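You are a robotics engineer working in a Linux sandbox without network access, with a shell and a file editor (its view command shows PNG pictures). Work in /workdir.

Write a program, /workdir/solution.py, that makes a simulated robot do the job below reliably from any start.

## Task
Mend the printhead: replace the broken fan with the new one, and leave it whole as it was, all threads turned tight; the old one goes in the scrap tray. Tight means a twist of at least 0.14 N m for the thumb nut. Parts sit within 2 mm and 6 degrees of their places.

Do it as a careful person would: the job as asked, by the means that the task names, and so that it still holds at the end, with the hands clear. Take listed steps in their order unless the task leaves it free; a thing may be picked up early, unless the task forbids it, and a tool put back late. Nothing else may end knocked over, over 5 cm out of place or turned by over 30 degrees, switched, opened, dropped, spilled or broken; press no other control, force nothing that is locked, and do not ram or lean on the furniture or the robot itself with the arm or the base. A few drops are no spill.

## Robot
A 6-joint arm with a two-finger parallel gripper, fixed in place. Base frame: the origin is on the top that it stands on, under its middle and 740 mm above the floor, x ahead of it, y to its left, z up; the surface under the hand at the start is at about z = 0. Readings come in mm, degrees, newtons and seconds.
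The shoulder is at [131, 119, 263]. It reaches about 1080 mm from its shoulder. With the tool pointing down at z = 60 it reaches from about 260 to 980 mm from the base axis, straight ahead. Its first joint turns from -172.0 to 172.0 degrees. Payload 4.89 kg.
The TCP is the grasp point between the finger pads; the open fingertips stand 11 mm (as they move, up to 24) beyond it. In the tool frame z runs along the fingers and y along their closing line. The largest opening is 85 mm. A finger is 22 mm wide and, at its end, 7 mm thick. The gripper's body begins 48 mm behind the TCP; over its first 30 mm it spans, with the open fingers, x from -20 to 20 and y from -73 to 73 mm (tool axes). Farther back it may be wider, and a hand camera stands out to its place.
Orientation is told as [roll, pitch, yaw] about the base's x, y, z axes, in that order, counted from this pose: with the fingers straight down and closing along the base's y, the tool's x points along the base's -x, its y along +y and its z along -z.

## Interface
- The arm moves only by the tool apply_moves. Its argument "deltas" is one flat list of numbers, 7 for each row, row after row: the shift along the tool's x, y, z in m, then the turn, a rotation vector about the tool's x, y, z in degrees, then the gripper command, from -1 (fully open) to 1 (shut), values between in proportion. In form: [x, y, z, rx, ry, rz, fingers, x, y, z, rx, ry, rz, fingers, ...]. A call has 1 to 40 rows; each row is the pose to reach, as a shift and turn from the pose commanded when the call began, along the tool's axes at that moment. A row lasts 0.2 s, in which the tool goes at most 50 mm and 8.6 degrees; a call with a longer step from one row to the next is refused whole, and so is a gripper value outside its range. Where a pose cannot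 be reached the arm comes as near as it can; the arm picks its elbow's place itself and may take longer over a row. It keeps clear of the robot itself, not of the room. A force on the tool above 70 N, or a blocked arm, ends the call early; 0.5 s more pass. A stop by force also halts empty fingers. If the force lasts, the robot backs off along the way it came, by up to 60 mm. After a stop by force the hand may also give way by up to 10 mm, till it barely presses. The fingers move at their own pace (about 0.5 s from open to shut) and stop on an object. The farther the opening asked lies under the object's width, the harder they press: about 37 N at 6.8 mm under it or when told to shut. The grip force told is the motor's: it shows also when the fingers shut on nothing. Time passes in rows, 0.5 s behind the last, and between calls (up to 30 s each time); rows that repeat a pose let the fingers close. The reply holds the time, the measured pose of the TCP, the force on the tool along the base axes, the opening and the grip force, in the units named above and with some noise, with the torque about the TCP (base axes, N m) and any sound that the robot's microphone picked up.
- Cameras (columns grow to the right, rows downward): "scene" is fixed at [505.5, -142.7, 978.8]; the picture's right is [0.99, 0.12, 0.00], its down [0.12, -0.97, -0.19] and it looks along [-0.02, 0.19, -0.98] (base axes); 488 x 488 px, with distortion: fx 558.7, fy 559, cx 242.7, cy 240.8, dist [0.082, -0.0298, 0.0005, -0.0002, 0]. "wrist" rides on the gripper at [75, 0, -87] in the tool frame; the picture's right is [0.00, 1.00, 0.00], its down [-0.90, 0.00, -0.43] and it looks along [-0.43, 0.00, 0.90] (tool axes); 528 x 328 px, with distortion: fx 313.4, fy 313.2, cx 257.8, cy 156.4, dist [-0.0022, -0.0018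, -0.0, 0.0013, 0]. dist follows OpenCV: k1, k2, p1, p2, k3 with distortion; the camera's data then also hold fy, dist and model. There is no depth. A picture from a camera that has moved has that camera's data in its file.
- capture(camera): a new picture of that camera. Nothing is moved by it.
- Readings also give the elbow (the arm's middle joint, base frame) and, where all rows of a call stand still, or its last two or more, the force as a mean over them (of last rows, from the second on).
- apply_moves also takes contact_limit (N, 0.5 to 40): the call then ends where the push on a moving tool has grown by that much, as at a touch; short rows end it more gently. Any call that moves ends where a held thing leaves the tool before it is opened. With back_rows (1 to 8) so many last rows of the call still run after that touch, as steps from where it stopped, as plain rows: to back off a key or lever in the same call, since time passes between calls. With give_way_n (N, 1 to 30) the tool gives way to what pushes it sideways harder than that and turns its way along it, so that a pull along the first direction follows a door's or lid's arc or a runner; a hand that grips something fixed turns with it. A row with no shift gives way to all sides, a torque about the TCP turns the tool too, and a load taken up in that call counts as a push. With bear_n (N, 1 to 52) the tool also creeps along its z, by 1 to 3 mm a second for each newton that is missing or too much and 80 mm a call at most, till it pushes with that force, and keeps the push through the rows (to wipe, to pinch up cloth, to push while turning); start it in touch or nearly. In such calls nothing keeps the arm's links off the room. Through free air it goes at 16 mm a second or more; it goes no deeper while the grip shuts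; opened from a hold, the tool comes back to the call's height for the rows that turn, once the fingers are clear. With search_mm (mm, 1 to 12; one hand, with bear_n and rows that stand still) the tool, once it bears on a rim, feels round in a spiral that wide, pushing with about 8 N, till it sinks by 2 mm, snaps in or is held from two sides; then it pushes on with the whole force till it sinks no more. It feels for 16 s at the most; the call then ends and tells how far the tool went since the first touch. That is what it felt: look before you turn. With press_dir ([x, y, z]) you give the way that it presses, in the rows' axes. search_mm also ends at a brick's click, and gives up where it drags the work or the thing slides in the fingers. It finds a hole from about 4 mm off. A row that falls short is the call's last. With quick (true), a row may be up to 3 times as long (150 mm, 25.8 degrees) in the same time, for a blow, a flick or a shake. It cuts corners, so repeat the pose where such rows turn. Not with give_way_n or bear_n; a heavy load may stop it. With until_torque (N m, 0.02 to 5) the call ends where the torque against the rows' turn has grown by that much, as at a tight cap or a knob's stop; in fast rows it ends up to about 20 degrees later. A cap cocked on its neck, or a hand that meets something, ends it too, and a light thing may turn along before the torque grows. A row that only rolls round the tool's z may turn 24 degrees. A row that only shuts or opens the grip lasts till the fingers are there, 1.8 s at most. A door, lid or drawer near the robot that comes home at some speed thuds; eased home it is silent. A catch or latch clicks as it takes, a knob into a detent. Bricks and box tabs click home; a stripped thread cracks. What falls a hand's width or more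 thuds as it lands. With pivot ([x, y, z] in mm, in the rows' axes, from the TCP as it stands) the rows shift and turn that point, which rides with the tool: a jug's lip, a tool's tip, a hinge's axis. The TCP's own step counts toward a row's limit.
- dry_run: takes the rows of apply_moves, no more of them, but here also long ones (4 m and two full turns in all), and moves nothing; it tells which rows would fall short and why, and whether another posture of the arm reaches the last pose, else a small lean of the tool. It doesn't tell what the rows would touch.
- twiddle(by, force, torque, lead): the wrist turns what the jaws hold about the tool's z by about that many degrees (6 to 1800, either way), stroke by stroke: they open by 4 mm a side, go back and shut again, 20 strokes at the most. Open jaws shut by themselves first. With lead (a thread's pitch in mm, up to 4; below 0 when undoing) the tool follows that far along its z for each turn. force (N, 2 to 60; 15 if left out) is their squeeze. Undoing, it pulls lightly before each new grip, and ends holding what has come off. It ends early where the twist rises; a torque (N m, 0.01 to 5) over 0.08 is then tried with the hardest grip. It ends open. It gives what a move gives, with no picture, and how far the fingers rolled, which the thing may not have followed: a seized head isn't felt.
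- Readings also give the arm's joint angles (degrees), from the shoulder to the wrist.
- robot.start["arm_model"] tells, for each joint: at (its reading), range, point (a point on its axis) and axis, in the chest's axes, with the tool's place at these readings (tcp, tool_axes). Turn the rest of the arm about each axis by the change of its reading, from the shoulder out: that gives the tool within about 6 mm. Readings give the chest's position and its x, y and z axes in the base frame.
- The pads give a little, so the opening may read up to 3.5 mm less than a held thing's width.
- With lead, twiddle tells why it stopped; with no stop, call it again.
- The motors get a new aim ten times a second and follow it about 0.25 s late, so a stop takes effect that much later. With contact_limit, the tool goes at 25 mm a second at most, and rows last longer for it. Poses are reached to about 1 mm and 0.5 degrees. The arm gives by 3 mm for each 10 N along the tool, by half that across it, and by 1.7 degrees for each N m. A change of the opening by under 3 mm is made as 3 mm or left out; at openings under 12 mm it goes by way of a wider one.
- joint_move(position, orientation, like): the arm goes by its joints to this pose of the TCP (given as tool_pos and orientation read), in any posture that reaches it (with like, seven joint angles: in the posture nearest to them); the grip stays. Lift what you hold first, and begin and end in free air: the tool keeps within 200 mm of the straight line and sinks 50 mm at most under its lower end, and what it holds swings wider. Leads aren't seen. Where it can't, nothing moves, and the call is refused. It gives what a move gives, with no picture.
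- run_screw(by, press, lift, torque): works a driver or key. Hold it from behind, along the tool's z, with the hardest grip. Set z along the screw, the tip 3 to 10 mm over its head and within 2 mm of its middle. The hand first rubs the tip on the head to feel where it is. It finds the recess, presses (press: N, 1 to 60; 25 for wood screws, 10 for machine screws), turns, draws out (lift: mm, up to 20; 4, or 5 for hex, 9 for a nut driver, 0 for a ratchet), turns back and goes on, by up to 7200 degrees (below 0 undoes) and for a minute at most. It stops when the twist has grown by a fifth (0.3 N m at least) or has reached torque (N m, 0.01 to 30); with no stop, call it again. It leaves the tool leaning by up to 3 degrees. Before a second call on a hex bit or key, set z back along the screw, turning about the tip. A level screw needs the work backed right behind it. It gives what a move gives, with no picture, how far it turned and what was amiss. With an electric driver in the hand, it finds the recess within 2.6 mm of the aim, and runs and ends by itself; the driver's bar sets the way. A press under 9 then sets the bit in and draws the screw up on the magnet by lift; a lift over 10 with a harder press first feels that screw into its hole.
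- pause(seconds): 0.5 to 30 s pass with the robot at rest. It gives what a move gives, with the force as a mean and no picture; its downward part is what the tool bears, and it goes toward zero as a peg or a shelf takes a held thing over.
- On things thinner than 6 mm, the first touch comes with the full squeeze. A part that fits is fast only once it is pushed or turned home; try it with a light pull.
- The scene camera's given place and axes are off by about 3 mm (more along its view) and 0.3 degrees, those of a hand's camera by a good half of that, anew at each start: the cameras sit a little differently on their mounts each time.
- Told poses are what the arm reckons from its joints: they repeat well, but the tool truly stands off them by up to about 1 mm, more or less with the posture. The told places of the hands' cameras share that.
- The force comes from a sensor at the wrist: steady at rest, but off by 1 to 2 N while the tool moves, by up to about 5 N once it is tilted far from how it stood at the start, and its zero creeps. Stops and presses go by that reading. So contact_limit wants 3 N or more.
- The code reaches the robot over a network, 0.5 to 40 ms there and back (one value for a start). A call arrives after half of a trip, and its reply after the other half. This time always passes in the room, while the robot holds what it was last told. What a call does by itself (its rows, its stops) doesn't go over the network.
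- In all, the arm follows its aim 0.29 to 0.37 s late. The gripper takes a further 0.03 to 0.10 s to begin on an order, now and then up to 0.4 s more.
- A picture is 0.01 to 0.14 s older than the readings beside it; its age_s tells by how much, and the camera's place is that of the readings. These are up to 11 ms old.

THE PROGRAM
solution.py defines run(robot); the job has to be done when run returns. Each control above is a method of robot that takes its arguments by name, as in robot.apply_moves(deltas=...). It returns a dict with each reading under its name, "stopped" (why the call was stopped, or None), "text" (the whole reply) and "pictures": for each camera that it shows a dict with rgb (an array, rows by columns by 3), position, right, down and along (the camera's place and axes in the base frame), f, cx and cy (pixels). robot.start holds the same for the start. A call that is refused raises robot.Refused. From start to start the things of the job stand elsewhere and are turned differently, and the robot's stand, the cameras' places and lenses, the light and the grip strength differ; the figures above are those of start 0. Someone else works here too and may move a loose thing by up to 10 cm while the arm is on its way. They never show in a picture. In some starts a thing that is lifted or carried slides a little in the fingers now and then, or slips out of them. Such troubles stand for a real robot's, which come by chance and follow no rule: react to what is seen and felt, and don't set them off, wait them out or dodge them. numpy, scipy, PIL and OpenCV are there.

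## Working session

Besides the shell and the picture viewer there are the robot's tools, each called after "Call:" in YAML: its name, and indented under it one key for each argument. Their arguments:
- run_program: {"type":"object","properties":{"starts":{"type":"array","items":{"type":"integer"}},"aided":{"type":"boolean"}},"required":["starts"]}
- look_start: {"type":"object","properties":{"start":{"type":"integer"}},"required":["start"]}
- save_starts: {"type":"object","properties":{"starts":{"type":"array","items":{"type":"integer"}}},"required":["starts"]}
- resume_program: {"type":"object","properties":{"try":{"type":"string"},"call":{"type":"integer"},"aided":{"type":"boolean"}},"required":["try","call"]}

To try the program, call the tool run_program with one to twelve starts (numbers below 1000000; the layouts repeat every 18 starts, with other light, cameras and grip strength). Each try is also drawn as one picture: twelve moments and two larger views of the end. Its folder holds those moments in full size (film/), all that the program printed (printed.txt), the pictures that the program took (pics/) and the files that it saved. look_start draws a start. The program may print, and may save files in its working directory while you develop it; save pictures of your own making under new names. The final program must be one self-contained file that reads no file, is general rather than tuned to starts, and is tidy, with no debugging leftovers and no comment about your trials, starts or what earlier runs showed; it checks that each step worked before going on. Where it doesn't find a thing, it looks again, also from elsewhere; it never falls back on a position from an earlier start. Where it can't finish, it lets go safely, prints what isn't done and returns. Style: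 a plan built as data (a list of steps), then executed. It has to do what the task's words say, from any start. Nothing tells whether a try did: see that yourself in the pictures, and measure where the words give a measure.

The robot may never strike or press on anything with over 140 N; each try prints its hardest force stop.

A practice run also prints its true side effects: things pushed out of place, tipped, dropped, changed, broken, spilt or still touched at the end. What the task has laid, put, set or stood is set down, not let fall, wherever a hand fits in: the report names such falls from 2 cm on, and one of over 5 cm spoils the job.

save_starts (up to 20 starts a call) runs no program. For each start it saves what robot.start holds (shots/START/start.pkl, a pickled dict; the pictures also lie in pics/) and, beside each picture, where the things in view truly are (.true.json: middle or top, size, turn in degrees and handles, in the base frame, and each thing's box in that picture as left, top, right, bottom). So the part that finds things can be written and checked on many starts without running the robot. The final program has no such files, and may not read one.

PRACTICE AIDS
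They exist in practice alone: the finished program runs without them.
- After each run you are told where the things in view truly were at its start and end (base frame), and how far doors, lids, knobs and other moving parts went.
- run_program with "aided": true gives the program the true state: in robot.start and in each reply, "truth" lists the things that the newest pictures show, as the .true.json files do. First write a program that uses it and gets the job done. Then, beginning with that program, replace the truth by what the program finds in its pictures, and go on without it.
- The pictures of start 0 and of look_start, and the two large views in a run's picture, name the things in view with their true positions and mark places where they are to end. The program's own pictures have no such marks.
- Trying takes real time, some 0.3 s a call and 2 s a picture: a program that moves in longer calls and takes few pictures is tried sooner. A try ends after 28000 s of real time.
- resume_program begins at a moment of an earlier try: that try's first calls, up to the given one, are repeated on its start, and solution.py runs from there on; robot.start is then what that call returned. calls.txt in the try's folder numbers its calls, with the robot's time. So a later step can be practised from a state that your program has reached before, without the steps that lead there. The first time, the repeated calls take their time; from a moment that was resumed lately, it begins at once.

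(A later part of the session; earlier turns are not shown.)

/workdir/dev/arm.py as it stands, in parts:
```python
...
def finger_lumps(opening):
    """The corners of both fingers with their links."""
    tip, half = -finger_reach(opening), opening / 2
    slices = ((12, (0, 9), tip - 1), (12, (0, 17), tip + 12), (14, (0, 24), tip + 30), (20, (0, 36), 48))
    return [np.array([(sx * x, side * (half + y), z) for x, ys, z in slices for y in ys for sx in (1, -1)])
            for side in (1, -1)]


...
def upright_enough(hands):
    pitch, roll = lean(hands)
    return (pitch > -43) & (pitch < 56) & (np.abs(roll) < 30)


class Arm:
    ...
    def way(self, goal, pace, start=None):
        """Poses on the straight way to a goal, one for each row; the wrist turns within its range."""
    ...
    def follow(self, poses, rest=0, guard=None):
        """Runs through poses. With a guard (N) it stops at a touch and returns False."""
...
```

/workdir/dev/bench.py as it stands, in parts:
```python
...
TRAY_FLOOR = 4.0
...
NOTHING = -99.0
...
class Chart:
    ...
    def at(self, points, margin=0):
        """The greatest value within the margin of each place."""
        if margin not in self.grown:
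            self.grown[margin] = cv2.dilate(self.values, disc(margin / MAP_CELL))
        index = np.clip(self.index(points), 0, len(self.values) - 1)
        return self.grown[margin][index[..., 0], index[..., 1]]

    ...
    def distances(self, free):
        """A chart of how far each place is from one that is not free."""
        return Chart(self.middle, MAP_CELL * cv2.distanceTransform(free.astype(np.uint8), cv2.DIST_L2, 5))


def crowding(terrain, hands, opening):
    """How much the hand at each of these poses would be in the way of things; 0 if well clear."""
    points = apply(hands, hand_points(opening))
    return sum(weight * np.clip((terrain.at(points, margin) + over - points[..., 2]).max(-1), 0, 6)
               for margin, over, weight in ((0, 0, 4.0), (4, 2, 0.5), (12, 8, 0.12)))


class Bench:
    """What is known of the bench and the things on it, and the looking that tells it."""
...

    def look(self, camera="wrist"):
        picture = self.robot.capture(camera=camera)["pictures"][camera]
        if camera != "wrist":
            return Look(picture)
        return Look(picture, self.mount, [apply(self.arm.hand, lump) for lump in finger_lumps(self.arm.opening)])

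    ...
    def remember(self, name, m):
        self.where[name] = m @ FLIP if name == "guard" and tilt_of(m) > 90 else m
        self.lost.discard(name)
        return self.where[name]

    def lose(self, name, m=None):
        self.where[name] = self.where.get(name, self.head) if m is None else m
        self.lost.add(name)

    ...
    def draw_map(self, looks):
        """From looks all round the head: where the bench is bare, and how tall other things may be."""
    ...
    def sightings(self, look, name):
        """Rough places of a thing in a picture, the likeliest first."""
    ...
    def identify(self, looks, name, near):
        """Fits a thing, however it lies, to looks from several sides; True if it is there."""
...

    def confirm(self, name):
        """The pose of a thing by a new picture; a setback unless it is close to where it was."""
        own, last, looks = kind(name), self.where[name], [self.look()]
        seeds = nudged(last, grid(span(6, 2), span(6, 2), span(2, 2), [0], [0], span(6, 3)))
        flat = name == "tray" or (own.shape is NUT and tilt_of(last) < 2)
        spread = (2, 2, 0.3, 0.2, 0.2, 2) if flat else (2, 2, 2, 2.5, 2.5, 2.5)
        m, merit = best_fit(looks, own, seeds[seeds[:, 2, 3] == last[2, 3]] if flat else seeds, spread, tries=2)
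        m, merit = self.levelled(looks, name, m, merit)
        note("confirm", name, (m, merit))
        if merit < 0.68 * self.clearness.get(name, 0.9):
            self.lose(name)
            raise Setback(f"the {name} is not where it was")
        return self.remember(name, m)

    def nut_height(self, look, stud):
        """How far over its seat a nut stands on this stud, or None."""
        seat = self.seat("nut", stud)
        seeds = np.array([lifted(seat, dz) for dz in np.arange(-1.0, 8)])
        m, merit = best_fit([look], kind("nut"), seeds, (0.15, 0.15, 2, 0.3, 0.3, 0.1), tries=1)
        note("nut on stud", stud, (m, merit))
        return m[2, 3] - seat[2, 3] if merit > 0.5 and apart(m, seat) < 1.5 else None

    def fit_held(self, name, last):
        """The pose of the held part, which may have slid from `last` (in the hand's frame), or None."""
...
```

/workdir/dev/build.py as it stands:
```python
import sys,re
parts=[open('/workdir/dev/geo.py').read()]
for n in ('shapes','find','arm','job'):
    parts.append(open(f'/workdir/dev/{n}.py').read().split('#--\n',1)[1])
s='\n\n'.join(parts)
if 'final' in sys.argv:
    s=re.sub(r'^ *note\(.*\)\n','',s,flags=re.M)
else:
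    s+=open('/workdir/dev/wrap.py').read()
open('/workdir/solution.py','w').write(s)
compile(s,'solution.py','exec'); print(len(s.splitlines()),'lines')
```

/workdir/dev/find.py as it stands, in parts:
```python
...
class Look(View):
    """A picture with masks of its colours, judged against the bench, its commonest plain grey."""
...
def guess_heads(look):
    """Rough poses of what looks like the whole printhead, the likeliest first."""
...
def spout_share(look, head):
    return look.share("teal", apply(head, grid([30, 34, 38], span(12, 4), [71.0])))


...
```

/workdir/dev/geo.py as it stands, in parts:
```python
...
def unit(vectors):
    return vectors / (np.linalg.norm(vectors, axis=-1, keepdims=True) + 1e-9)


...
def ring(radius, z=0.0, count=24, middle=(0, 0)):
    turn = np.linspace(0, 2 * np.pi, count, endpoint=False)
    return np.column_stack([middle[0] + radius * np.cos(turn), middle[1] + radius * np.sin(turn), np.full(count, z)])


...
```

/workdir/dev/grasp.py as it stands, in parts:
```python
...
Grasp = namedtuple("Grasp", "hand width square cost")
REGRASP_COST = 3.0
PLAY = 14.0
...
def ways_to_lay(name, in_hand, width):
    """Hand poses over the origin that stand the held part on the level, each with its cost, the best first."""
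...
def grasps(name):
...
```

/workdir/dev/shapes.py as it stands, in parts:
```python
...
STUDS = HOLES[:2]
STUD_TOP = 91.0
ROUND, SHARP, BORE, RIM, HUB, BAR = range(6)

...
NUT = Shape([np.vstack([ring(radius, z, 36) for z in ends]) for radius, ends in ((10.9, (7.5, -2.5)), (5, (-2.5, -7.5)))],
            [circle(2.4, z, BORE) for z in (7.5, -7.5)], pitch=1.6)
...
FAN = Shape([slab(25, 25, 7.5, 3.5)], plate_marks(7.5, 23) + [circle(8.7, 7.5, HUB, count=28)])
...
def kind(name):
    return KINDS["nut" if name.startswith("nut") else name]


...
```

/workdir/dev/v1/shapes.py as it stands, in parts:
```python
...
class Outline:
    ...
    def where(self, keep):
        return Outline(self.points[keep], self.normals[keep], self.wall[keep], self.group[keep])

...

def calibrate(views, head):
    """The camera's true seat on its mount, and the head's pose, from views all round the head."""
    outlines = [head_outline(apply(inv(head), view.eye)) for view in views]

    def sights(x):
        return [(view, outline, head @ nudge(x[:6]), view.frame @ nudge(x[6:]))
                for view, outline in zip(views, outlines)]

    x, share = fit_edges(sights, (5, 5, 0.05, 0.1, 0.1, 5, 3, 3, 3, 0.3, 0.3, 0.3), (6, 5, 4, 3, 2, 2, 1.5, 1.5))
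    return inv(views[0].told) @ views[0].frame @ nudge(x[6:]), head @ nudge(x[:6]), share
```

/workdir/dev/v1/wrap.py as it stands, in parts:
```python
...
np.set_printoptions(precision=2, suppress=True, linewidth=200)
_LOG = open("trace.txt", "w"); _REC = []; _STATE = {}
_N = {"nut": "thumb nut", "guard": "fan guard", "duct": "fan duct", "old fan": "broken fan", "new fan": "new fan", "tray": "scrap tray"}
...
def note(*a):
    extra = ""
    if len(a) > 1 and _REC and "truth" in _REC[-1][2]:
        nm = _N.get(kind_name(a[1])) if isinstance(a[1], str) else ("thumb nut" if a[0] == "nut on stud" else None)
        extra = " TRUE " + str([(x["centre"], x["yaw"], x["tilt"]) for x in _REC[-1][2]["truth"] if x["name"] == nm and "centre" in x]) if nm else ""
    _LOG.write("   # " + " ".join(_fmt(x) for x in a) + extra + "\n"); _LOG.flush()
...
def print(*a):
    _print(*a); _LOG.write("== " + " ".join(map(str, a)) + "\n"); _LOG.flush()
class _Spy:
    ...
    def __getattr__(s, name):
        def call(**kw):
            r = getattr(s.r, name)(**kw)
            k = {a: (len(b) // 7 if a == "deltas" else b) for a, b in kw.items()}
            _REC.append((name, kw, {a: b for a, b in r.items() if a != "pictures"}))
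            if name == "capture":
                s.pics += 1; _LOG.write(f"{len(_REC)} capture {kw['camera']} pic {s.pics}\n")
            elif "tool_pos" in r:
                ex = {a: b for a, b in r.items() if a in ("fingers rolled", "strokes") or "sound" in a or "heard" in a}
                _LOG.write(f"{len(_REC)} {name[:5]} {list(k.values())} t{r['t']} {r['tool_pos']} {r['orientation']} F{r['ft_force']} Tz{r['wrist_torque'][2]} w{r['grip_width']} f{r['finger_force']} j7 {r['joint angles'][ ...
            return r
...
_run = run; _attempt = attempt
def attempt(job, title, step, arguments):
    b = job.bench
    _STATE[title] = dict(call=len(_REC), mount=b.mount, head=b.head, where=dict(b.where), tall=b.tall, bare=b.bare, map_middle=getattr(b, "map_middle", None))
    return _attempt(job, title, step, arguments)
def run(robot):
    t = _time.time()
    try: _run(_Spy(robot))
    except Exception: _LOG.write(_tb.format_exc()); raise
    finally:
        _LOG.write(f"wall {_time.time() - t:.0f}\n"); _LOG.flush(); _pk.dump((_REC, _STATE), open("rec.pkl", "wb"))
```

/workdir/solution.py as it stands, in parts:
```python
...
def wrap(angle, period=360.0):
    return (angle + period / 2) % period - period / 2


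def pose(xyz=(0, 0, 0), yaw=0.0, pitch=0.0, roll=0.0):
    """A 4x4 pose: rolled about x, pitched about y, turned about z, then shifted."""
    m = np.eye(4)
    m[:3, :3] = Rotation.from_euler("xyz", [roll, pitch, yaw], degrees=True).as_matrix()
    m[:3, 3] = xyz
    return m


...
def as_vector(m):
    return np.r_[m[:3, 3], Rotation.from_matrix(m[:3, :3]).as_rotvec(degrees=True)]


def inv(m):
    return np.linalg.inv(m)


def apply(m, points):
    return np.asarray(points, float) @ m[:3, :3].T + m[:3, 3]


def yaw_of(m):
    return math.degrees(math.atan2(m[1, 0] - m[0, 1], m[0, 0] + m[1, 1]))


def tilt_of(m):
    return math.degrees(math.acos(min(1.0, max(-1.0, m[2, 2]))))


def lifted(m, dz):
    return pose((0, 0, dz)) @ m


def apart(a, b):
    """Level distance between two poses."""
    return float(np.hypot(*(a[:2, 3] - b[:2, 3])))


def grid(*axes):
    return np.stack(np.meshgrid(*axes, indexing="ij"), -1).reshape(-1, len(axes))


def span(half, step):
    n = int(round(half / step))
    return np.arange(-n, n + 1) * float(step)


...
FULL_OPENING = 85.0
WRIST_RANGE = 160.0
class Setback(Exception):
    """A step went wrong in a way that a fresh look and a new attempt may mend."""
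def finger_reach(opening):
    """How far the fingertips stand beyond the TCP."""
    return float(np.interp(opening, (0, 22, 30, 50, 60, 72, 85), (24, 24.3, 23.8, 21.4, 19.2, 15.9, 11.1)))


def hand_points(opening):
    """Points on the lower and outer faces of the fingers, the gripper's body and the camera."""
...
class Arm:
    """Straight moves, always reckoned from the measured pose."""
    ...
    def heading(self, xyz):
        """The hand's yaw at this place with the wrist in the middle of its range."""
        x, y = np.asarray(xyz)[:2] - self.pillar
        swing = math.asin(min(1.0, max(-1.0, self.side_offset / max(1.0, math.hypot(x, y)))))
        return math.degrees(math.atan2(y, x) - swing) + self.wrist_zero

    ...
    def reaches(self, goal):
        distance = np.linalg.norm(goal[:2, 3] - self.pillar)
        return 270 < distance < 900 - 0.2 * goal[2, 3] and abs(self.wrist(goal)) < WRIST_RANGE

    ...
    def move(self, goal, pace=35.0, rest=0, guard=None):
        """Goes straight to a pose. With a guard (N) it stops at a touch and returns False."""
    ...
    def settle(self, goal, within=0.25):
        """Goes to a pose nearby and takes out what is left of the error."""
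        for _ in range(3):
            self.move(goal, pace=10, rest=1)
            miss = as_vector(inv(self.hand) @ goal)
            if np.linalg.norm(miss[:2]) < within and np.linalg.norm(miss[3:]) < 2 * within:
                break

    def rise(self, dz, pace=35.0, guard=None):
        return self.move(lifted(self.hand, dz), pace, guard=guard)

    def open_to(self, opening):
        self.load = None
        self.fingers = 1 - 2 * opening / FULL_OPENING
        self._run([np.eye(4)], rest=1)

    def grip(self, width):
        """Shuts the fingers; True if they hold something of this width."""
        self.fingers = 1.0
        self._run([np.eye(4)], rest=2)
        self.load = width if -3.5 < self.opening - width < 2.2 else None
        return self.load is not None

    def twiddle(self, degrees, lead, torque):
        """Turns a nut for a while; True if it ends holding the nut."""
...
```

```bash
cd /workdir; sed -i 's/^REGRASP_COST = 3.0/REGRASP_COST = 5.0/' dev/grasp.py; cat > dev/job.py <<'E'
from grasp import *
#--
# ---------------------------------------------------------------- the work

PITCH = 0.8
TIGHTENING_TORQUE = 0.2
LOOK_Z, SURVEY_Z = 135.0, 340.0
NEAREST, FARTHEST = 305.0, 885.0


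class Missing(Setback):
    """A thorough search found nothing."""


class Job:
    def __init__(self, robot):
        self.arm = Arm(robot)
        self.bench = Bench(robot, self.arm)
        self.held = self.in_hand = None
        self.survey, self.bad_spots, self.bad_grasps = [], [], []

    # -- getting about

    def least_heights(self, hands):
        """For each pose, how high the hand must be to clear all on the bench, with what it holds."""
        bench, points = self.bench, hand_points(self.arm.opening)
        if bench.tall is None:
            return np.full(len(hands), SURVEY_Z)
        if self.held is not None:
            corners = kind(self.held).shape.corners
            box = grid(*(np.linspace(low, high, count) for low, high, count in zip(corners.min(0), corners.max(0), (8, 8, 2))))
            points = np.vstack([points, apply(self.in_hand, box)])
        margin, clearance = (8, 6) if self.held is not None else (16, 12)
        points = apply(hands, points)
        ground = np.maximum(bench.terrain(self.held).at(points, margin), bench.level + 4)
        return (ground + clearance - points[..., 2]).max(1) + hands[:, 2, 3]

    def travel(self, goal, rest=2):
        """Up, across and down to a pose. A part is carried low, so that a slip does little harm."""
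        arm = self.arm
        across = np.array([arm.hand, *arm.way(lifted(goal, arm.at[2] - goal[2, 3]), 30 if self.held is None else 10)])
        floor = min(arm.at[2], goal[2, 3]) if self.held is not None else self.bench.level + LOOK_Z
        least = ndimage.maximum_filter1d(np.maximum(self.least_heights(across), floor), 3)
        least[[0, -1]] = np.maximum(least[[0, -1]], (arm.at[2], goal[2, 3]))
        steps = np.arange(len(across))
        across[:, 2, 3] = (least - 25 * np.abs(steps - steps[:, None])).max(1)
        arm.follow([*arm.way(across[0], 25), *across, *arm.way(goal, 25, across[-1])], rest)

    def over(self, xy, z, wrist=None):
        """A clear hand pose over a place, with this wrist angle or else with little turning."""
        arm = self.arm
        wrist = np.clip(arm.joints[6], -135, 135) if wrist is None else wrist
        outward = np.asarray(xy)[:2] - arm.pillar
        xy = arm.pillar + unit(outward) * np.clip(np.linalg.norm(outward), NEAREST, FARTHEST - 0.2 * z)
        hand = pose((*xy, self.bench.level + z), arm.heading(xy) - wrist)
        return lifted(hand, max(0.0, self.least_heights(hand[None])[0] - hand[2, 3]))

    def look_from(self, goal):
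        self.travel(goal)
        return self.bench.look()

    def look_round(self, xy, z, wrists=(-135, -45, 45, 135)):
        self.arm.open_to(FULL_OPENING)
        return (self.look_from(self.over(xy, z, wrist)) for wrist in sorted(wrists, reverse=self.arm.joints[6] > 0))

    def best_hand(self, hands, costs):
        """The index of the cheapest hand pose that the arm reaches."""
        arm = self.arm
        wrists = np.abs([arm.wrist(hand) for hand in hands])
        costs = costs + wrists / 250 + 1000 * (wrists > WRIST_RANGE)
        for _ in range(12):
            best = int(np.argmin(costs))
            if arm.reaches(hands[best]):
                return best
            alike = (hands[:, :3, 2] @ hands[best, :3, 2] > 0.97) & (np.linalg.norm(hands[:, :3, 3] - hands[best, :3, 3], axis=1) < 30)
            costs = costs + 5 * alike + 1000 * (np.arange(len(hands)) == best)
        raise Setback("the arm does not reach there")

    # -- the survey

    def find_head(self):
        arm, bench = self.arm, self.bench
        arm.open_to(FULL_OPENING)
        sweep = [arm.pillar + pose(yaw=bearing)[:2, 0] * distance
                 for bearing in (0, 35, 70, 105, 70, 35, 0, -35, -70, -105) for distance in (330, 620)]
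        for lookout in [None, arm.at] + sweep:
            guesses = [] if lookout is None else guess_heads(self.look_from(self.over(lookout, SURVEY_Z, 0)))
            if any(self.confirm_head(guess) for guess in (guesses + guess_heads(bench.look("scene")))[:3]):
                return bench.draw_map(self.survey)
        raise Missing("the printhead is nowhere to be seen")

    def confirm_head(self, guess):
        """Looks from four sides, high up; the head must show at one place from several of them."""
        self.survey, heads = [], []
        for look in self.look_round(guess[:2, 3], SURVEY_Z):
            self.survey.append(look)
            heads += [head for head in guess_heads(look) if apart(head, guess) < 40][:1]
            if len(self.survey) == 2 and not heads:
                return False
        middle = np.median([head[:3, 3] for head in heads], axis=0)
        heads = [head for head in heads if apart(head, pose(middle)) < 7]
        if len(heads) < 2:
            return False
        yaw = yaw_of(heads[0]) + np.mean([wrap(yaw_of(head) - yaw_of(heads[0]), 180) for head in heads])
        self.bench.head = max((pose(middle, yaw + turn) for turn in (0, 180)),
                              key=lambda head: sum(spout_share(look, head) for look in self.survey))
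        self.bench.where = {name: self.bench.seat(name) for name in ("guard", "duct", "old fan")}
        self.bench.where.update({name: self.bench.seat(name, stud) for name, stud in NUTS.items()})
        return True

    def feel_bench(self):
        """Touches the bench with the fingertips to learn its height."""
        arm, bench = self.arm, self.bench
        arm.open_to(30)
        hand = self.free_spot(pose((0, 0, finger_reach(30))), 25, 30, 30)
        self.travel(lifted(hand, 14), rest=0)
        if arm.rise(-26, pace=1.2, guard=4) or arm.at[2] > hand[2, 3] + 6:
            self.bad_spots.append(hand)
            raise Setback("no bare bench under the hand")
        bench.head[2, 3] = arm.at[2] - finger_reach(arm.opening)
        arm.rise(10)

    def measure_head(self):
        bench = self.bench
        mount, head, share = calibrate(list(self.look_round(bench.head[:2, 3], LOOK_Z)), bench.head)
        note("calibrate", as_vector(mount), as_vector(head), share)
        if share < 0.55:
            raise Setback("the printhead's edges do not fit the pictures")
        bench.mount, bench.head = mount, pose(head[:3, 3], yaw_of(head))
        bench.where = {name: bench.seat(name, NUTS.get(name, (0, 0))) for name in bench.where}

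    def find(self, name):
        """Finds a thing that stands somewhere near the head."""
        bench = self.bench
        bench.lose(name)
        self.locate(name, self.survey)
        bench.draw_map(self.survey)

    # -- finding and taking

    def locate(self, name, looks=()):
        """The pose of a thing; if it is lost, by a search that widens from its last known place."""
        bench = self.bench
        if name not in bench.lost:
            return bench.where[name]
        last, tried = bench.where[name][:2, 3], []

        def search():
            yield from looks
            yield from self.look_round(last, 230, (-90, 90))
            yield from self.look_round(last, SURVEY_Z)
            for around in ring(220, count=6, middle=bench.head[:2, 3]):
                yield self.look_from(self.over(around, SURVEY_Z, 0))
                yield bench.look("scene")

        for look in search():
            for point in bench.sightings(look, name)[:2]:
                if all(np.linalg.norm(point - other) > 25 for other in tried):
                    tried.append(point)
                    z = LOOK_Z + 65 * (name == "tray")
                    if bench.identify(list(self.look_round(point, z, (-120, 0, 120))), name, point):
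                        return bench.where[name]
        raise Missing(f"the {name} is nowhere to be seen")

    def choose_grasp(self, name, m):
        """The grasp that is clearest of other things and leaves the least to do."""
        arm, bench = self.arm, self.bench
        options = [grasp for grasp in grasps(name) if upright_enough(m @ grasp.hand)]
        hands = m @ np.array([grasp.hand for grasp in options])
        costs = np.array([grasp.cost + tilt_of(hand) / 60 for grasp, hand in zip(options, hands)])
        terrain, widths = bench.terrain(name), np.array([grasp.width for grasp in options])
        for width in set(widths):
            some = widths == width
            lowest = apply(hands[some], hand_points(width))[..., 2].min(1)
            costs[some] += crowding(terrain, hands[some], width + PLAY) + 10 * np.maximum(0, bench.level + 0.9 - lowest)
        for bad in self.bad_grasps:
            costs += 4 * ((np.linalg.norm(hands[:, :3, 3] - bad[:3, 3], axis=1) < 12) & (np.abs(hands[:, :3, 1] @ bad[:3, 1]) > 0.9)
                          & (hands[:, :3, 2] @ bad[:3, 2] > 0.97))
        if kind(name).shape is not NUT:
            costs += [self.mounting(name, inv(grasp.hand), bench.seat(name))[0] if grasp.square else 0 for grasp in options]
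        best = self.best_hand(hands, costs)
        note("grasp", name, as_vector(options[best].hand), options[best].width, options[best].cost, float(costs[best]))
        return options[best]

    def pick_up(self, name):
        """Takes a part and lifts it clear; True if it is held squarely from above."""
        arm, bench = self.arm, self.bench
        m = self.locate(name)
        on_studs = apart(m, bench.head) < 45 and m[2, 3] > bench.level + 45
        for _ in range(3):
            grasp = self.choose_grasp(name, m)
            arm.open_to(grasp.width + PLAY)
            planned = m @ grasp.hand
            self.travel(planned @ pose((0, 0, max(36, on_studs * (bench.level + 122 - planned[2, 3])))))
            m = bench.confirm(name)
            m = pose(m[:3, 3], yaw_of(m)) if tilt_of(m) < 2 else m
            hand = m @ grasp.hand
            if apart(hand, planned) < 3:
                break
        self.close_on(name, hand, grasp)
        foot = kind(name).shape.foot(m) - bench.level
        if not arm.rise(max(8, on_studs * (STUD_TOP + 4 - foot)), pace=4, guard=14):
            arm.rise(hand[2, 3] - arm.at[2], pace=4, guard=6)
            self.bad_grasps.append(hand)
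            self.let_go()
            raise Setback(f"the {name} does not come free")
        return grasp.square

    def close_on(self, name, hand, grasp):
        """Comes down on a part, grips it and sees how it sits in the fingers."""
        arm, before = self.arm, self.arm.hand
        arrived = arm.move(hand, pace=4, guard=7)
        if arrived:
            arm.settle(hand, within=0.6)
        if not (arrived and arm.grip(grasp.width)):
            self.bad_grasps.append(hand)
            self.bench.lose(name)
            arm.open_to(grasp.width + PLAY)
            arm.move(before, pace=10)
            raise Setback(f"the fingers did not get hold of the {name}")
        self.held, self.in_hand = name, inv(grasp.hand)
        self.see_held()

    def see_held(self):
        """Learns from a new picture how the part sits in the fingers; True if the picture showed it."""
        m = self.bench.fit_held(self.held, self.in_hand)
        if m is not None:
            self.in_hand = inv(self.arm.hand) @ m
        return m is not None

    def fetch(self, name):
        """Takes a part squarely from above, turning it upright on the bench first if need be."""
        for _ in range(5):
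            if self.pick_up(name):
                return
            self.lay_aside()
        raise Setback(f"the {name} does not get upright")

    # -- setting down

    def free_spot(self, stance, radius, wanted, opening):
        """A hand pose like `stance`, turned and shifted to bare bench nearby that has the wanted room round it."""
        arm, bench = self.arm, self.bench
        terrain = bench.terrain(self.held)
        places = grid(span(320, 10), span(320, 10)) + bench.head[:2, 3]
        bare = bench.bare.at(places) - radius
        room = np.minimum(bare + 25, terrain.distances(terrain.values == NOTHING).at(places) - radius)
        reach = np.linalg.norm(places - arm.pillar, axis=1)
        costs = np.linalg.norm(places - arm.at[:2], axis=1) / 60 + 5 * np.maximum(0, 1 - room / wanted)
        costs += 50 * ((bare < 6) | (room < 8) | (reach < NEAREST) | (reach > FARTHEST - 15))
        for bad in self.bad_spots:
            costs += 10 * (np.linalg.norm(places - bad[:2, 3], axis=1) < 50)
        nearest, turns = np.argsort(costs)[:70], span(165, 15)[1::2]
        hands = np.array([pose((*places[k], bench.level), yaw_of(arm.hand) + turn) @ stance for k in nearest for turn in turns])
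        costs = np.add.outer(costs[nearest], np.abs(turns) / 150).ravel() + crowding(terrain, hands, opening)
        best = self.best_hand(hands, costs)
        note("spot", hands[best][:3, 3], float(costs[best]))
        return hands[best]

    def stance(self):
        """The hand's pose over the origin with the held part standing there, as nearly upright as may be."""
        ways = ways_to_lay(self.held, self.in_hand, self.arm.load)
        return ways[0][1] if ways else pose((0, 0, -kind(self.held).shape.foot(self.in_hand)))

    def lower_onto(self, hand):
        """Lowers the held part till it touches; True if that is at about the height of this pose."""
        return not self.arm.move(lifted(hand, -12), pace=1.6, guard=4) and self.arm.at[2] - hand[2, 3] < 7

    def let_go(self, play=PLAY):
        """Opens the fingers, draws them back and sees that the part stays where it was put."""
        arm, name = self.arm, self.held
        self.bench.remember(name, arm.hand @ self.in_hand)
        self.held = None
        arm.open_to(arm.load + play)
        arm.move(arm.hand @ pose((0, 0, 40)), pace=10, rest=2)
        return self.bench.confirm(name)

    def lay_aside(self):
        """Sets the held part down on bare bench."""
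        for _ in range(4):
            stance = self.stance()
            part = stance @ self.in_hand
            radius = np.linalg.norm(apply(part, kind(self.held).shape.corners)[:, :2], axis=1).max()
            wanted = 28 if max(tilt_of(part), tilt_of(stance)) < 20 else 65
            hand = self.free_spot(stance, radius, wanted, self.arm.load + PLAY)
            self.travel(lifted(hand, 10))
            self.see_held()
            hand = hand @ inv(stance) @ self.stance()
            self.travel(lifted(hand, 10), rest=0) if np.linalg.norm(as_vector(inv(hand) @ self.arm.hand)[3:]) > 3 else None
            if self.lower_onto(hand):
                break
            self.bad_spots.append(hand)
        self.let_go()

    # -- taking apart

    def nut_height_from_above(self, stud, wrist):
        self.arm.open_to(38)
        return self.bench.nut_height(self.look_from(lifted(self.at_nut(stud, 0, wrist), 26)), stud)

    def at_nut(self, stud, height, wrist):
        """The hand pose for turning a nut that stands this far over its seat."""
        middle = self.bench.seat("nut", stud)[:3, 3]
        return pose(middle + (0, 0, height + finger_reach(22) - 3.5), self.arm.heading(middle) - wrist)

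    def go_to_nut(self, name, height, wrist):
        hand = self.at_nut(NUTS[name], height, wrist)
        self.bench.remember(name, lifted(self.bench.seat(name, NUTS[name]), height))
        if not self.arm.move(hand, pace=4, guard=8):
            raise Setback(f"the fingers met something on the way to {name}")
        self.arm.settle(hand, within=0.6)

    def unscrew(self, name):
        arm, bench, stud = self.arm, self.bench, NUTS[name]
        height = self.nut_height_from_above(stud, 75)
        for _ in range(8):
            if height is None:
                return bench.lose(name)
            self.go_to_nut(name, height, 75)
            if arm.twiddle(-1800, PITCH, 0.5):
                self.held, self.in_hand = name, pose((0, 0, 3.5 - finger_reach(22)))
                if arm.rise(10, pace=3, guard=8):
                    self.see_held()
                    return self.lay_aside()
                self.held = None
                arm.open_to(34)
            height = bench.nut_height(bench.look(), stud)
        raise Setback(f"{name} does not come off")

    def take_off(self, name):
        """Sees to it that a part lies upright on the bench, away from the head."""
        bench = self.bench
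        for _ in range(6):
            m = self.locate(name)
            if apart(m, bench.head) > 80 and tilt_of(m) < 3 and m[2, 3] < bench.level + kind(name).height / 2 + 2.5:
                return
            self.pick_up(name)
            self.lay_aside()
        raise Setback(f"the {name} does not get to lie on the bench")

    def in_tray(self, m):
        local = inv(self.locate("tray")) @ m
        return bool((np.abs(local[:2, 3]) < 35).all() and local[2, 3] < -1)

    def scrap(self, name):
        arm, bench = self.arm, self.bench
        if self.in_tray(self.locate(name)):
            return
        self.fetch(name)
        tray, stance = bench.where["tray"], self.stance()
        hands = np.array([pose((*tray[:2, 3], bench.level + TRAY_FLOOR), yaw_of(tray) + turn) @ stance for turn in range(0, 360, 90)])
        turning = np.array([abs(arm.wrist(hand) - arm.joints[6]) for hand in hands])
        hand = hands[self.best_hand(hands, crowding(bench.terrain(name), hands, 58) + turning / 100)]
        self.travel(lifted(hand, 34))
        self.see_held()
        moved = bench.confirm("tray", [apply(arm.hand @ self.in_hand, FAN.corners)]) @ inv(tray)
        hand = pose((*apply(moved, hand[:3, 3])[:2], hand[2, 3]), yaw_of(hand))
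        arm.move(lifted(hand, 34), pace=5)
        if not (arm.move(lifted(hand, 8), pace=4, guard=5) and self.lower_onto(lifted(hand, self.stance()[2, 3] - stance[2, 3]))):
            bench.lose("tray")
            raise Setback("something is in the way in the tray")
        if not self.in_tray(self.let_go(play=8)):
            raise Setback(f"the {name} is not in the tray")

    # -- putting together

    def mounting(self, name, in_hand, goal):
        """The handiest hand pose that puts a held part at the goal, and its cost."""
        hands = [goal @ pose(yaw=turn) @ inv(in_hand) for turn in range(0, 360, kind(name).period)]
        if kind(name).shape is NUT:
            return min(((abs(self.arm.wrist(hand) + 60), hand) for hand in hands), key=lambda option: option[0])
        return min(((abs(self.arm.wrist(hand)) / 150 + 20 * (abs(self.arm.wrist(hand)) > WRIST_RANGE - 5)
                     + (abs(wrap(yaw_of(hand) - yaw_of(goal), 180)) > 45), hand) for hand in hands), key=lambda option: option[0])

    def line_up(self, name, seat, gap):
        """Brings the held part over its seat, its foot this far over the studs' tips."""
        arm, own = self.arm, kind(name)
        over = lifted(seat, STUD_TOP + gap + own.height / 2 - own.seat)
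        if apart(arm.hand, over) > 15:
            self.travel(lifted(self.mounting(name, self.in_hand, over)[1], 4))
            self.see_held()
        for _ in range(4):
            if tilt_of(self.in_hand) > (6 if own.shape is NUT else 11) or abs(self.in_hand[0, 3]) > (2.2 if own.shape is NUT else 12):
                raise Setback(f"the {name} has slid in the fingers")
            hand = self.mounting(name, self.in_hand, over)[1]
            arm.move(hand, pace=10, rest=1)
            arm.settle(hand, within=0.35)
            if not self.see_held():
                raise Setback(f"the {name} sits badly in the fingers")
            error = inv(over) @ arm.hand @ self.in_hand
            if np.linalg.norm(error[:2, 3]) < 0.5 and tilt_of(error) < 1.2:
                return

    def is_seated(self, name, m):
        error = inv(self.bench.seat(name)) @ m
        return (np.linalg.norm(error[:2, 3]) < 1.8 and abs(error[2, 3]) < 1.5 and tilt_of(error) < 3
                and abs(wrap(yaw_of(error), kind(name).period)) < 3)

    def mount(self, name):
        if self.is_seated(name, self.locate(name)):
            return
        self.fetch(name)
        seat = self.bench.seat(name)
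        for _ in range(4):
            self.line_up(name, seat, 3)
            if self.thread_on(name, seat):
                if not self.is_seated(name, self.let_go()):
                    raise Setback(f"the {name} is not on its seat")
                return
        raise Setback(f"the {name} does not go onto the studs")

    def thread_on(self, name, seat):
        """Lowers the lined-up plate down the studs; True if it gets to its seat."""
        arm, start = self.arm, self.arm.hand

        def left():
            return (arm.hand @ self.in_hand)[2, 3] - seat[2, 3]

        for _ in range(5):
            arm.rise(-left() - 3, pace=2, guard=7)
            self.see_held()
            note("threading", left(), as_vector(inv(seat) @ arm.hand @ self.in_hand), arm.force)
            if left() < 2.5:
                return True
            if start[2, 3] - arm.at[2] < 5.5:
                break
            arm.move(self.mounting(name, self.in_hand, lifted(seat, left() + 0.5))[1], pace=2, guard=10)
        arm.rise(start[2, 3] - arm.at[2], pace=3, guard=20)
        return False

    def start_nut(self, name):
        """Fetches a nut and sets it on the tip of its stud."""
        arm, seat = self.arm, self.bench.seat(name, NUTS[name])
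        self.fetch(name)
        for _ in range(4):
            self.line_up(name, seat, 3)
            arm.rise(-9, pace=0.8, guard=4)
            self.see_held()
            height = (arm.hand @ self.in_hand)[2, 3] - seat[2, 3]
            note("nut on tip", height, arm.force)
            if height < 6.2:
                self.held = None
                self.bench.remember(name, lifted(seat, height))
                return
            arm.rise(5)
        raise Setback(f"{name} does not find its stud")

    def screw_on(self, name):
        arm, bench, stud = self.arm, self.bench, NUTS[name]
        height = None
        if apart(self.locate(name), bench.seat(name, stud)) < 3:
            height = self.nut_height_from_above(stud, -75)
        if height is None:
            self.start_nut(name)
        for _ in range(8):
            if height is not None:
                self.go_to_nut(name, height, -75)
            arm.twiddle(1800, PITCH, TIGHTENING_TORQUE)
            tight = "rose to the torque" in arm.stopped
            arm.open_to(33)
            height = bench.nut_height(bench.look(), stud)
            if height is None:
                bench.lose(name)
                raise Setback(f"{name} has left its stud")
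            bench.remember(name, lifted(bench.seat(name, stud), height))
            if tight and height < 1.2:
                return
        raise Setback(f"{name} does not get tight")

    def inspect(self):
        bench = self.bench
        look, = self.look_round(bench.head[:2, 3], LOOK_Z, (0,))
        heights = [bench.nut_height(look, stud) for stud in STUDS]
        if any(height is None or height > 1.2 for height in heights):
            raise Setback("a nut is not down on the guard")

    # -- after a setback, and at the end

    def empty_hand(self):
        """Sets down what is held, or notes where it was lost."""
        if self.held is not None and self.arm.load is None:
            self.bench.lose(self.held, self.arm.hand @ self.in_hand)
            self.held = None
        if self.held is not None:
            self.lay_aside()

    def withdraw(self):
        self.arm.rise(max(0.0, self.bench.level + 250 - self.arm.at[2]))


PLAN = [
    ("find the printhead", Job.find_head, ()),
    ("feel the bench's height", Job.feel_bench, ()),
    ("measure the printhead", Job.measure_head, ()),
    ("find the scrap tray", Job.find, ("tray",)),
    ("find the new fan", Job.find, ("new fan",)),
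    ("undo the first nut", Job.unscrew, ("nut 1",)),
    ("lay the first nut aside", Job.take_off, ("nut 1",)),
    ("undo the second nut", Job.unscrew, ("nut 2",)),
    ("lay the second nut aside", Job.take_off, ("nut 2",)),
    ("take the guard off", Job.take_off, ("guard",)),
    ("take the duct off", Job.take_off, ("duct",)),
    ("put the broken fan in the scrap tray", Job.scrap, ("old fan",)),
    ("fit the new fan", Job.mount, ("new fan",)),
    ("fit the duct", Job.mount, ("duct",)),
    ("fit the guard", Job.mount, ("guard",)),
    ("tighten the first nut", Job.screw_on, ("nut 1",)),
    ("tighten the second nut", Job.screw_on, ("nut 2",)),
    ("inspect the printhead", Job.inspect, ()),
]
PATIENCE = 14


def attempt(job, title, step, arguments):
    patience = PATIENCE
    while patience > 0:
        try:
            job.empty_hand()
            step(job, *arguments)
            return True
        except (Setback, job.arm.robot.Refused) as trouble:
            print(f"{title}: {trouble}")
            patience -= 7 if isinstance(trouble, Missing) else 1
    return False


def run(robot):
    job = Job(robot)
    for number, (title, step, arguments) in enumerate(PLAN):
        if not attempt(job, title, step, arguments):
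            print("Not done: " + "; ".join(entry[0] for entry in PLAN[number:]))
            break
        print(f"done: {title}")
    attempt(job, "withdraw the hand", Job.withdraw, ())
E
python3 - <<'E'
s=open('/workdir/dev/shapes.py').read()
s=s.replace('STUD_TOP = 91.0\n','NUTS = {"nut 1": STUDS[0], "nut 2": STUDS[1]}\nSTUD_TOP = 91.0\n')
open('/workdir/dev/shapes.py','w').write(s)
s=open('/workdir/dev/bench.py').read()
s=s.replace('def look(self, camera="wrist"):','def look(self, camera="wrist", hidden=()):')
s=s.replace('''        return Look(picture, self.mount, [apply(self.arm.hand, lump) for lump in finger_lumps(self.arm.opening)])''','''        fingers = [apply(self.arm.hand, lump) for lump in finger_lumps(self.arm.opening)]
        return Look(picture, self.mount, [*fingers, *hidden])''')
s=s.replace('def confirm(self, name):','def confirm(self, name, hidden=()):').replace('self.where[name], [self.look()]','self.where[name], [self.look(hidden=hidden)]')
open('/workdir/dev/bench.py','w').write(s)
s=open('/workdir/dev/wrap.py').read()
s=s.replace('_N.get(kind_name(a[1]))','_N.get("nut" if a[1].startswith("nut") else a[1])')
s=s.replace('''tall=b.tall, bare=b.bare, map_middle=getattr(b, "map_middle", None))''','''lost=set(b.lost), clearness=dict(b.clearness))
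    if title == "undo the first nut":
        t = b.terrain(); im = np.dstack([np.clip(b.bare.values * 4, 0, 160), np.clip(b.bare.values * 4, 0, 160), np.where(t.values > -50, np.clip(t.values + 60, 0, 255), 0)]).astype(np.uint8)
        cv2.imwrite("map.png", im[::-1, ::-1])
        if _STOP: raise SystemExit''')
s=s.replace('_STATE = {}','_STATE = {}; _STOP = False')
s=s.replace('''            elif "tool_pos" in r:''','''            elif name == "dry_run":
                if "would" in r["text"]: _LOG.write(f"{len(_REC)} dry {r['text'][:140]}\\n")
            elif "tool_pos" in r:''')
s=s.replace("    try: _run(_Spy(robot))\n","    try: _run(_Spy(robot))\n    except SystemExit: pass\n")
s=s.replace("{len(_REC)} capture {kw['camera']} pic {s.pics}","{len(_REC)} capture {kw['camera']} pic {s.pics}")
open('/workdir/dev/wrap.py','w').write(s)
s=open('/workdir/dev/build.py').read()
s=s.replace("('shapes','find','arm','job')","('shapes','find','arm','bench','grasp','job')")
s=s.replace("open('/workdir/solution.py','w')","if 'stop' in sys.argv: s=s.replace('_STOP = False','_STOP = True')\nopen('/workdir/solution.py','w')")
open('/workdir/dev/build.py','w').write(s)
E
python3 dev/build.py stop; python3 -m pyflakes solution.py 2>/dev/null | head; python3 --version
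```

```text
1545 lines
Python 3.13.15
```

Call:
run_program:
  starts: [3,7]
  aided: true

```text
start 3: the program ran to its end; ended at 99 s after 47 calls; force stops 0; side effects: none; picture: runs/013_start3/film.png
truly, at the start (base frame, mm): new fan middle [303.0, 674.0, 8.0], turned -111.0 degrees; fan duct middle [180.0, 780.0, 68.0], turned -90.0 degrees; fan guard middle [180.0, 790.0, 79.0], turned -90.0 degrees; thumb nut middle [200.0, 770.0, 91.0], turned -90.0 degrees; thumb nut middle [160.0, 810.0, 91.0], turned -90.0 degrees; broken fan middle [180.0, 790.0, 54.0], turned -90.0 degrees; scrap tray top [108.0, 581.0, 4.0], turned 18.0 degrees; scrap tray middle [108.0, 581.0, 15.0], turned 18.0 degrees; stepper driver middle [145.0, 176.0, 18.0], turned -90.0 degrees; stepper driver middle [195.0, 176.0, 18.0], turned -90.0 degrees
truly, at the end (base frame, mm): new fan middle [303.0, 674.0, 8.0], turned -111.0 degrees; fan duct middle [180.0, 780.0, 68.0], turned -90.0 degrees; fan guard middle [180.0, 790.0, 79.0], turned -90.0 degrees; thumb nut middle [200.0, 770.0, 91.0], turned -90.0 degrees; thumb nut middle [160.0, 810.0, 91.0], turned -90.0 degrees; broken fan middle [180.0, 790.0, 54.0], turned -90.0 degrees; scrap tray top [108.0, 581.0, 4.0], turned 18.0 degrees; scrap tray middle [108.0, 581.0, 15.0], turned 18.0 degrees; leaflet middle [501.0, 841.0, 133.0], turned -80.0 degrees; thing middle [505.0, 330.0, 83.0], turned 90.0 degrees
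done: find the printhead
done: feel the bench's height
done: measure the printhead
done: find the scrap tray
done: find the new fan

start 7: the program ran to its end; ended at 72 s after 35 calls; force stops 0; side effects: none; picture: runs/013_start7/film.png
truly, at the start (base frame, mm): new fan middle [546.0, -333.0, 8.0], turned 45.0 degrees; fan duct middle [495.0, -240.0, 68.0], turned -45.0 degrees; fan guard middle [488.0, -233.0, 79.0], turned -45.0 degrees; thumb nut middle [516.0, -233.0, 91.0], turned -45.0 degrees; thumb nut middle [460.0, -233.0, 91.0], turned -45.0 degrees; broken fan middle [488.0, -233.0, 54.0], turned -45.0 degrees; scrap tray top [675.0, -414.0, 4.0], turned -45.0 degrees; leaflet middle [714.0, -145.0, 133.0], turned -49.0 degrees; scrap tray middle [675.0, -414.0, 15.0], turned -45.0 degrees
truly, at the end (base frame, mm): new fan middle [546.0, -333.0, 8.0], turned 45.0 degrees; fan duct middle [495.0, -240.0, 68.0], turned -45.0 degrees; fan guard middle [488.0, -233.0, 79.0], turned -45.0 degrees; thumb nut middle [516.0, -233.0, 91.0], turned -45.0 degrees; thumb nut middle [460.0, -233.0, 91.0], turned -45.0 degrees; broken fan middle [488.0, -233.0, 54.0], turned -45.0 degrees; scrap tray top [675.0, -414.0, 4.0], turned -45.0 degrees; scrap tray middle [675.0, -414.0, 15.0], turned -45.0 degrees; leaflet middle [714.0, -145.0, 133.0], turned -49.0 degrees
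done: find the printhead
done: feel the bench's height
done: measure the printhead
done: find the scrap tray
done: find the new fan
```

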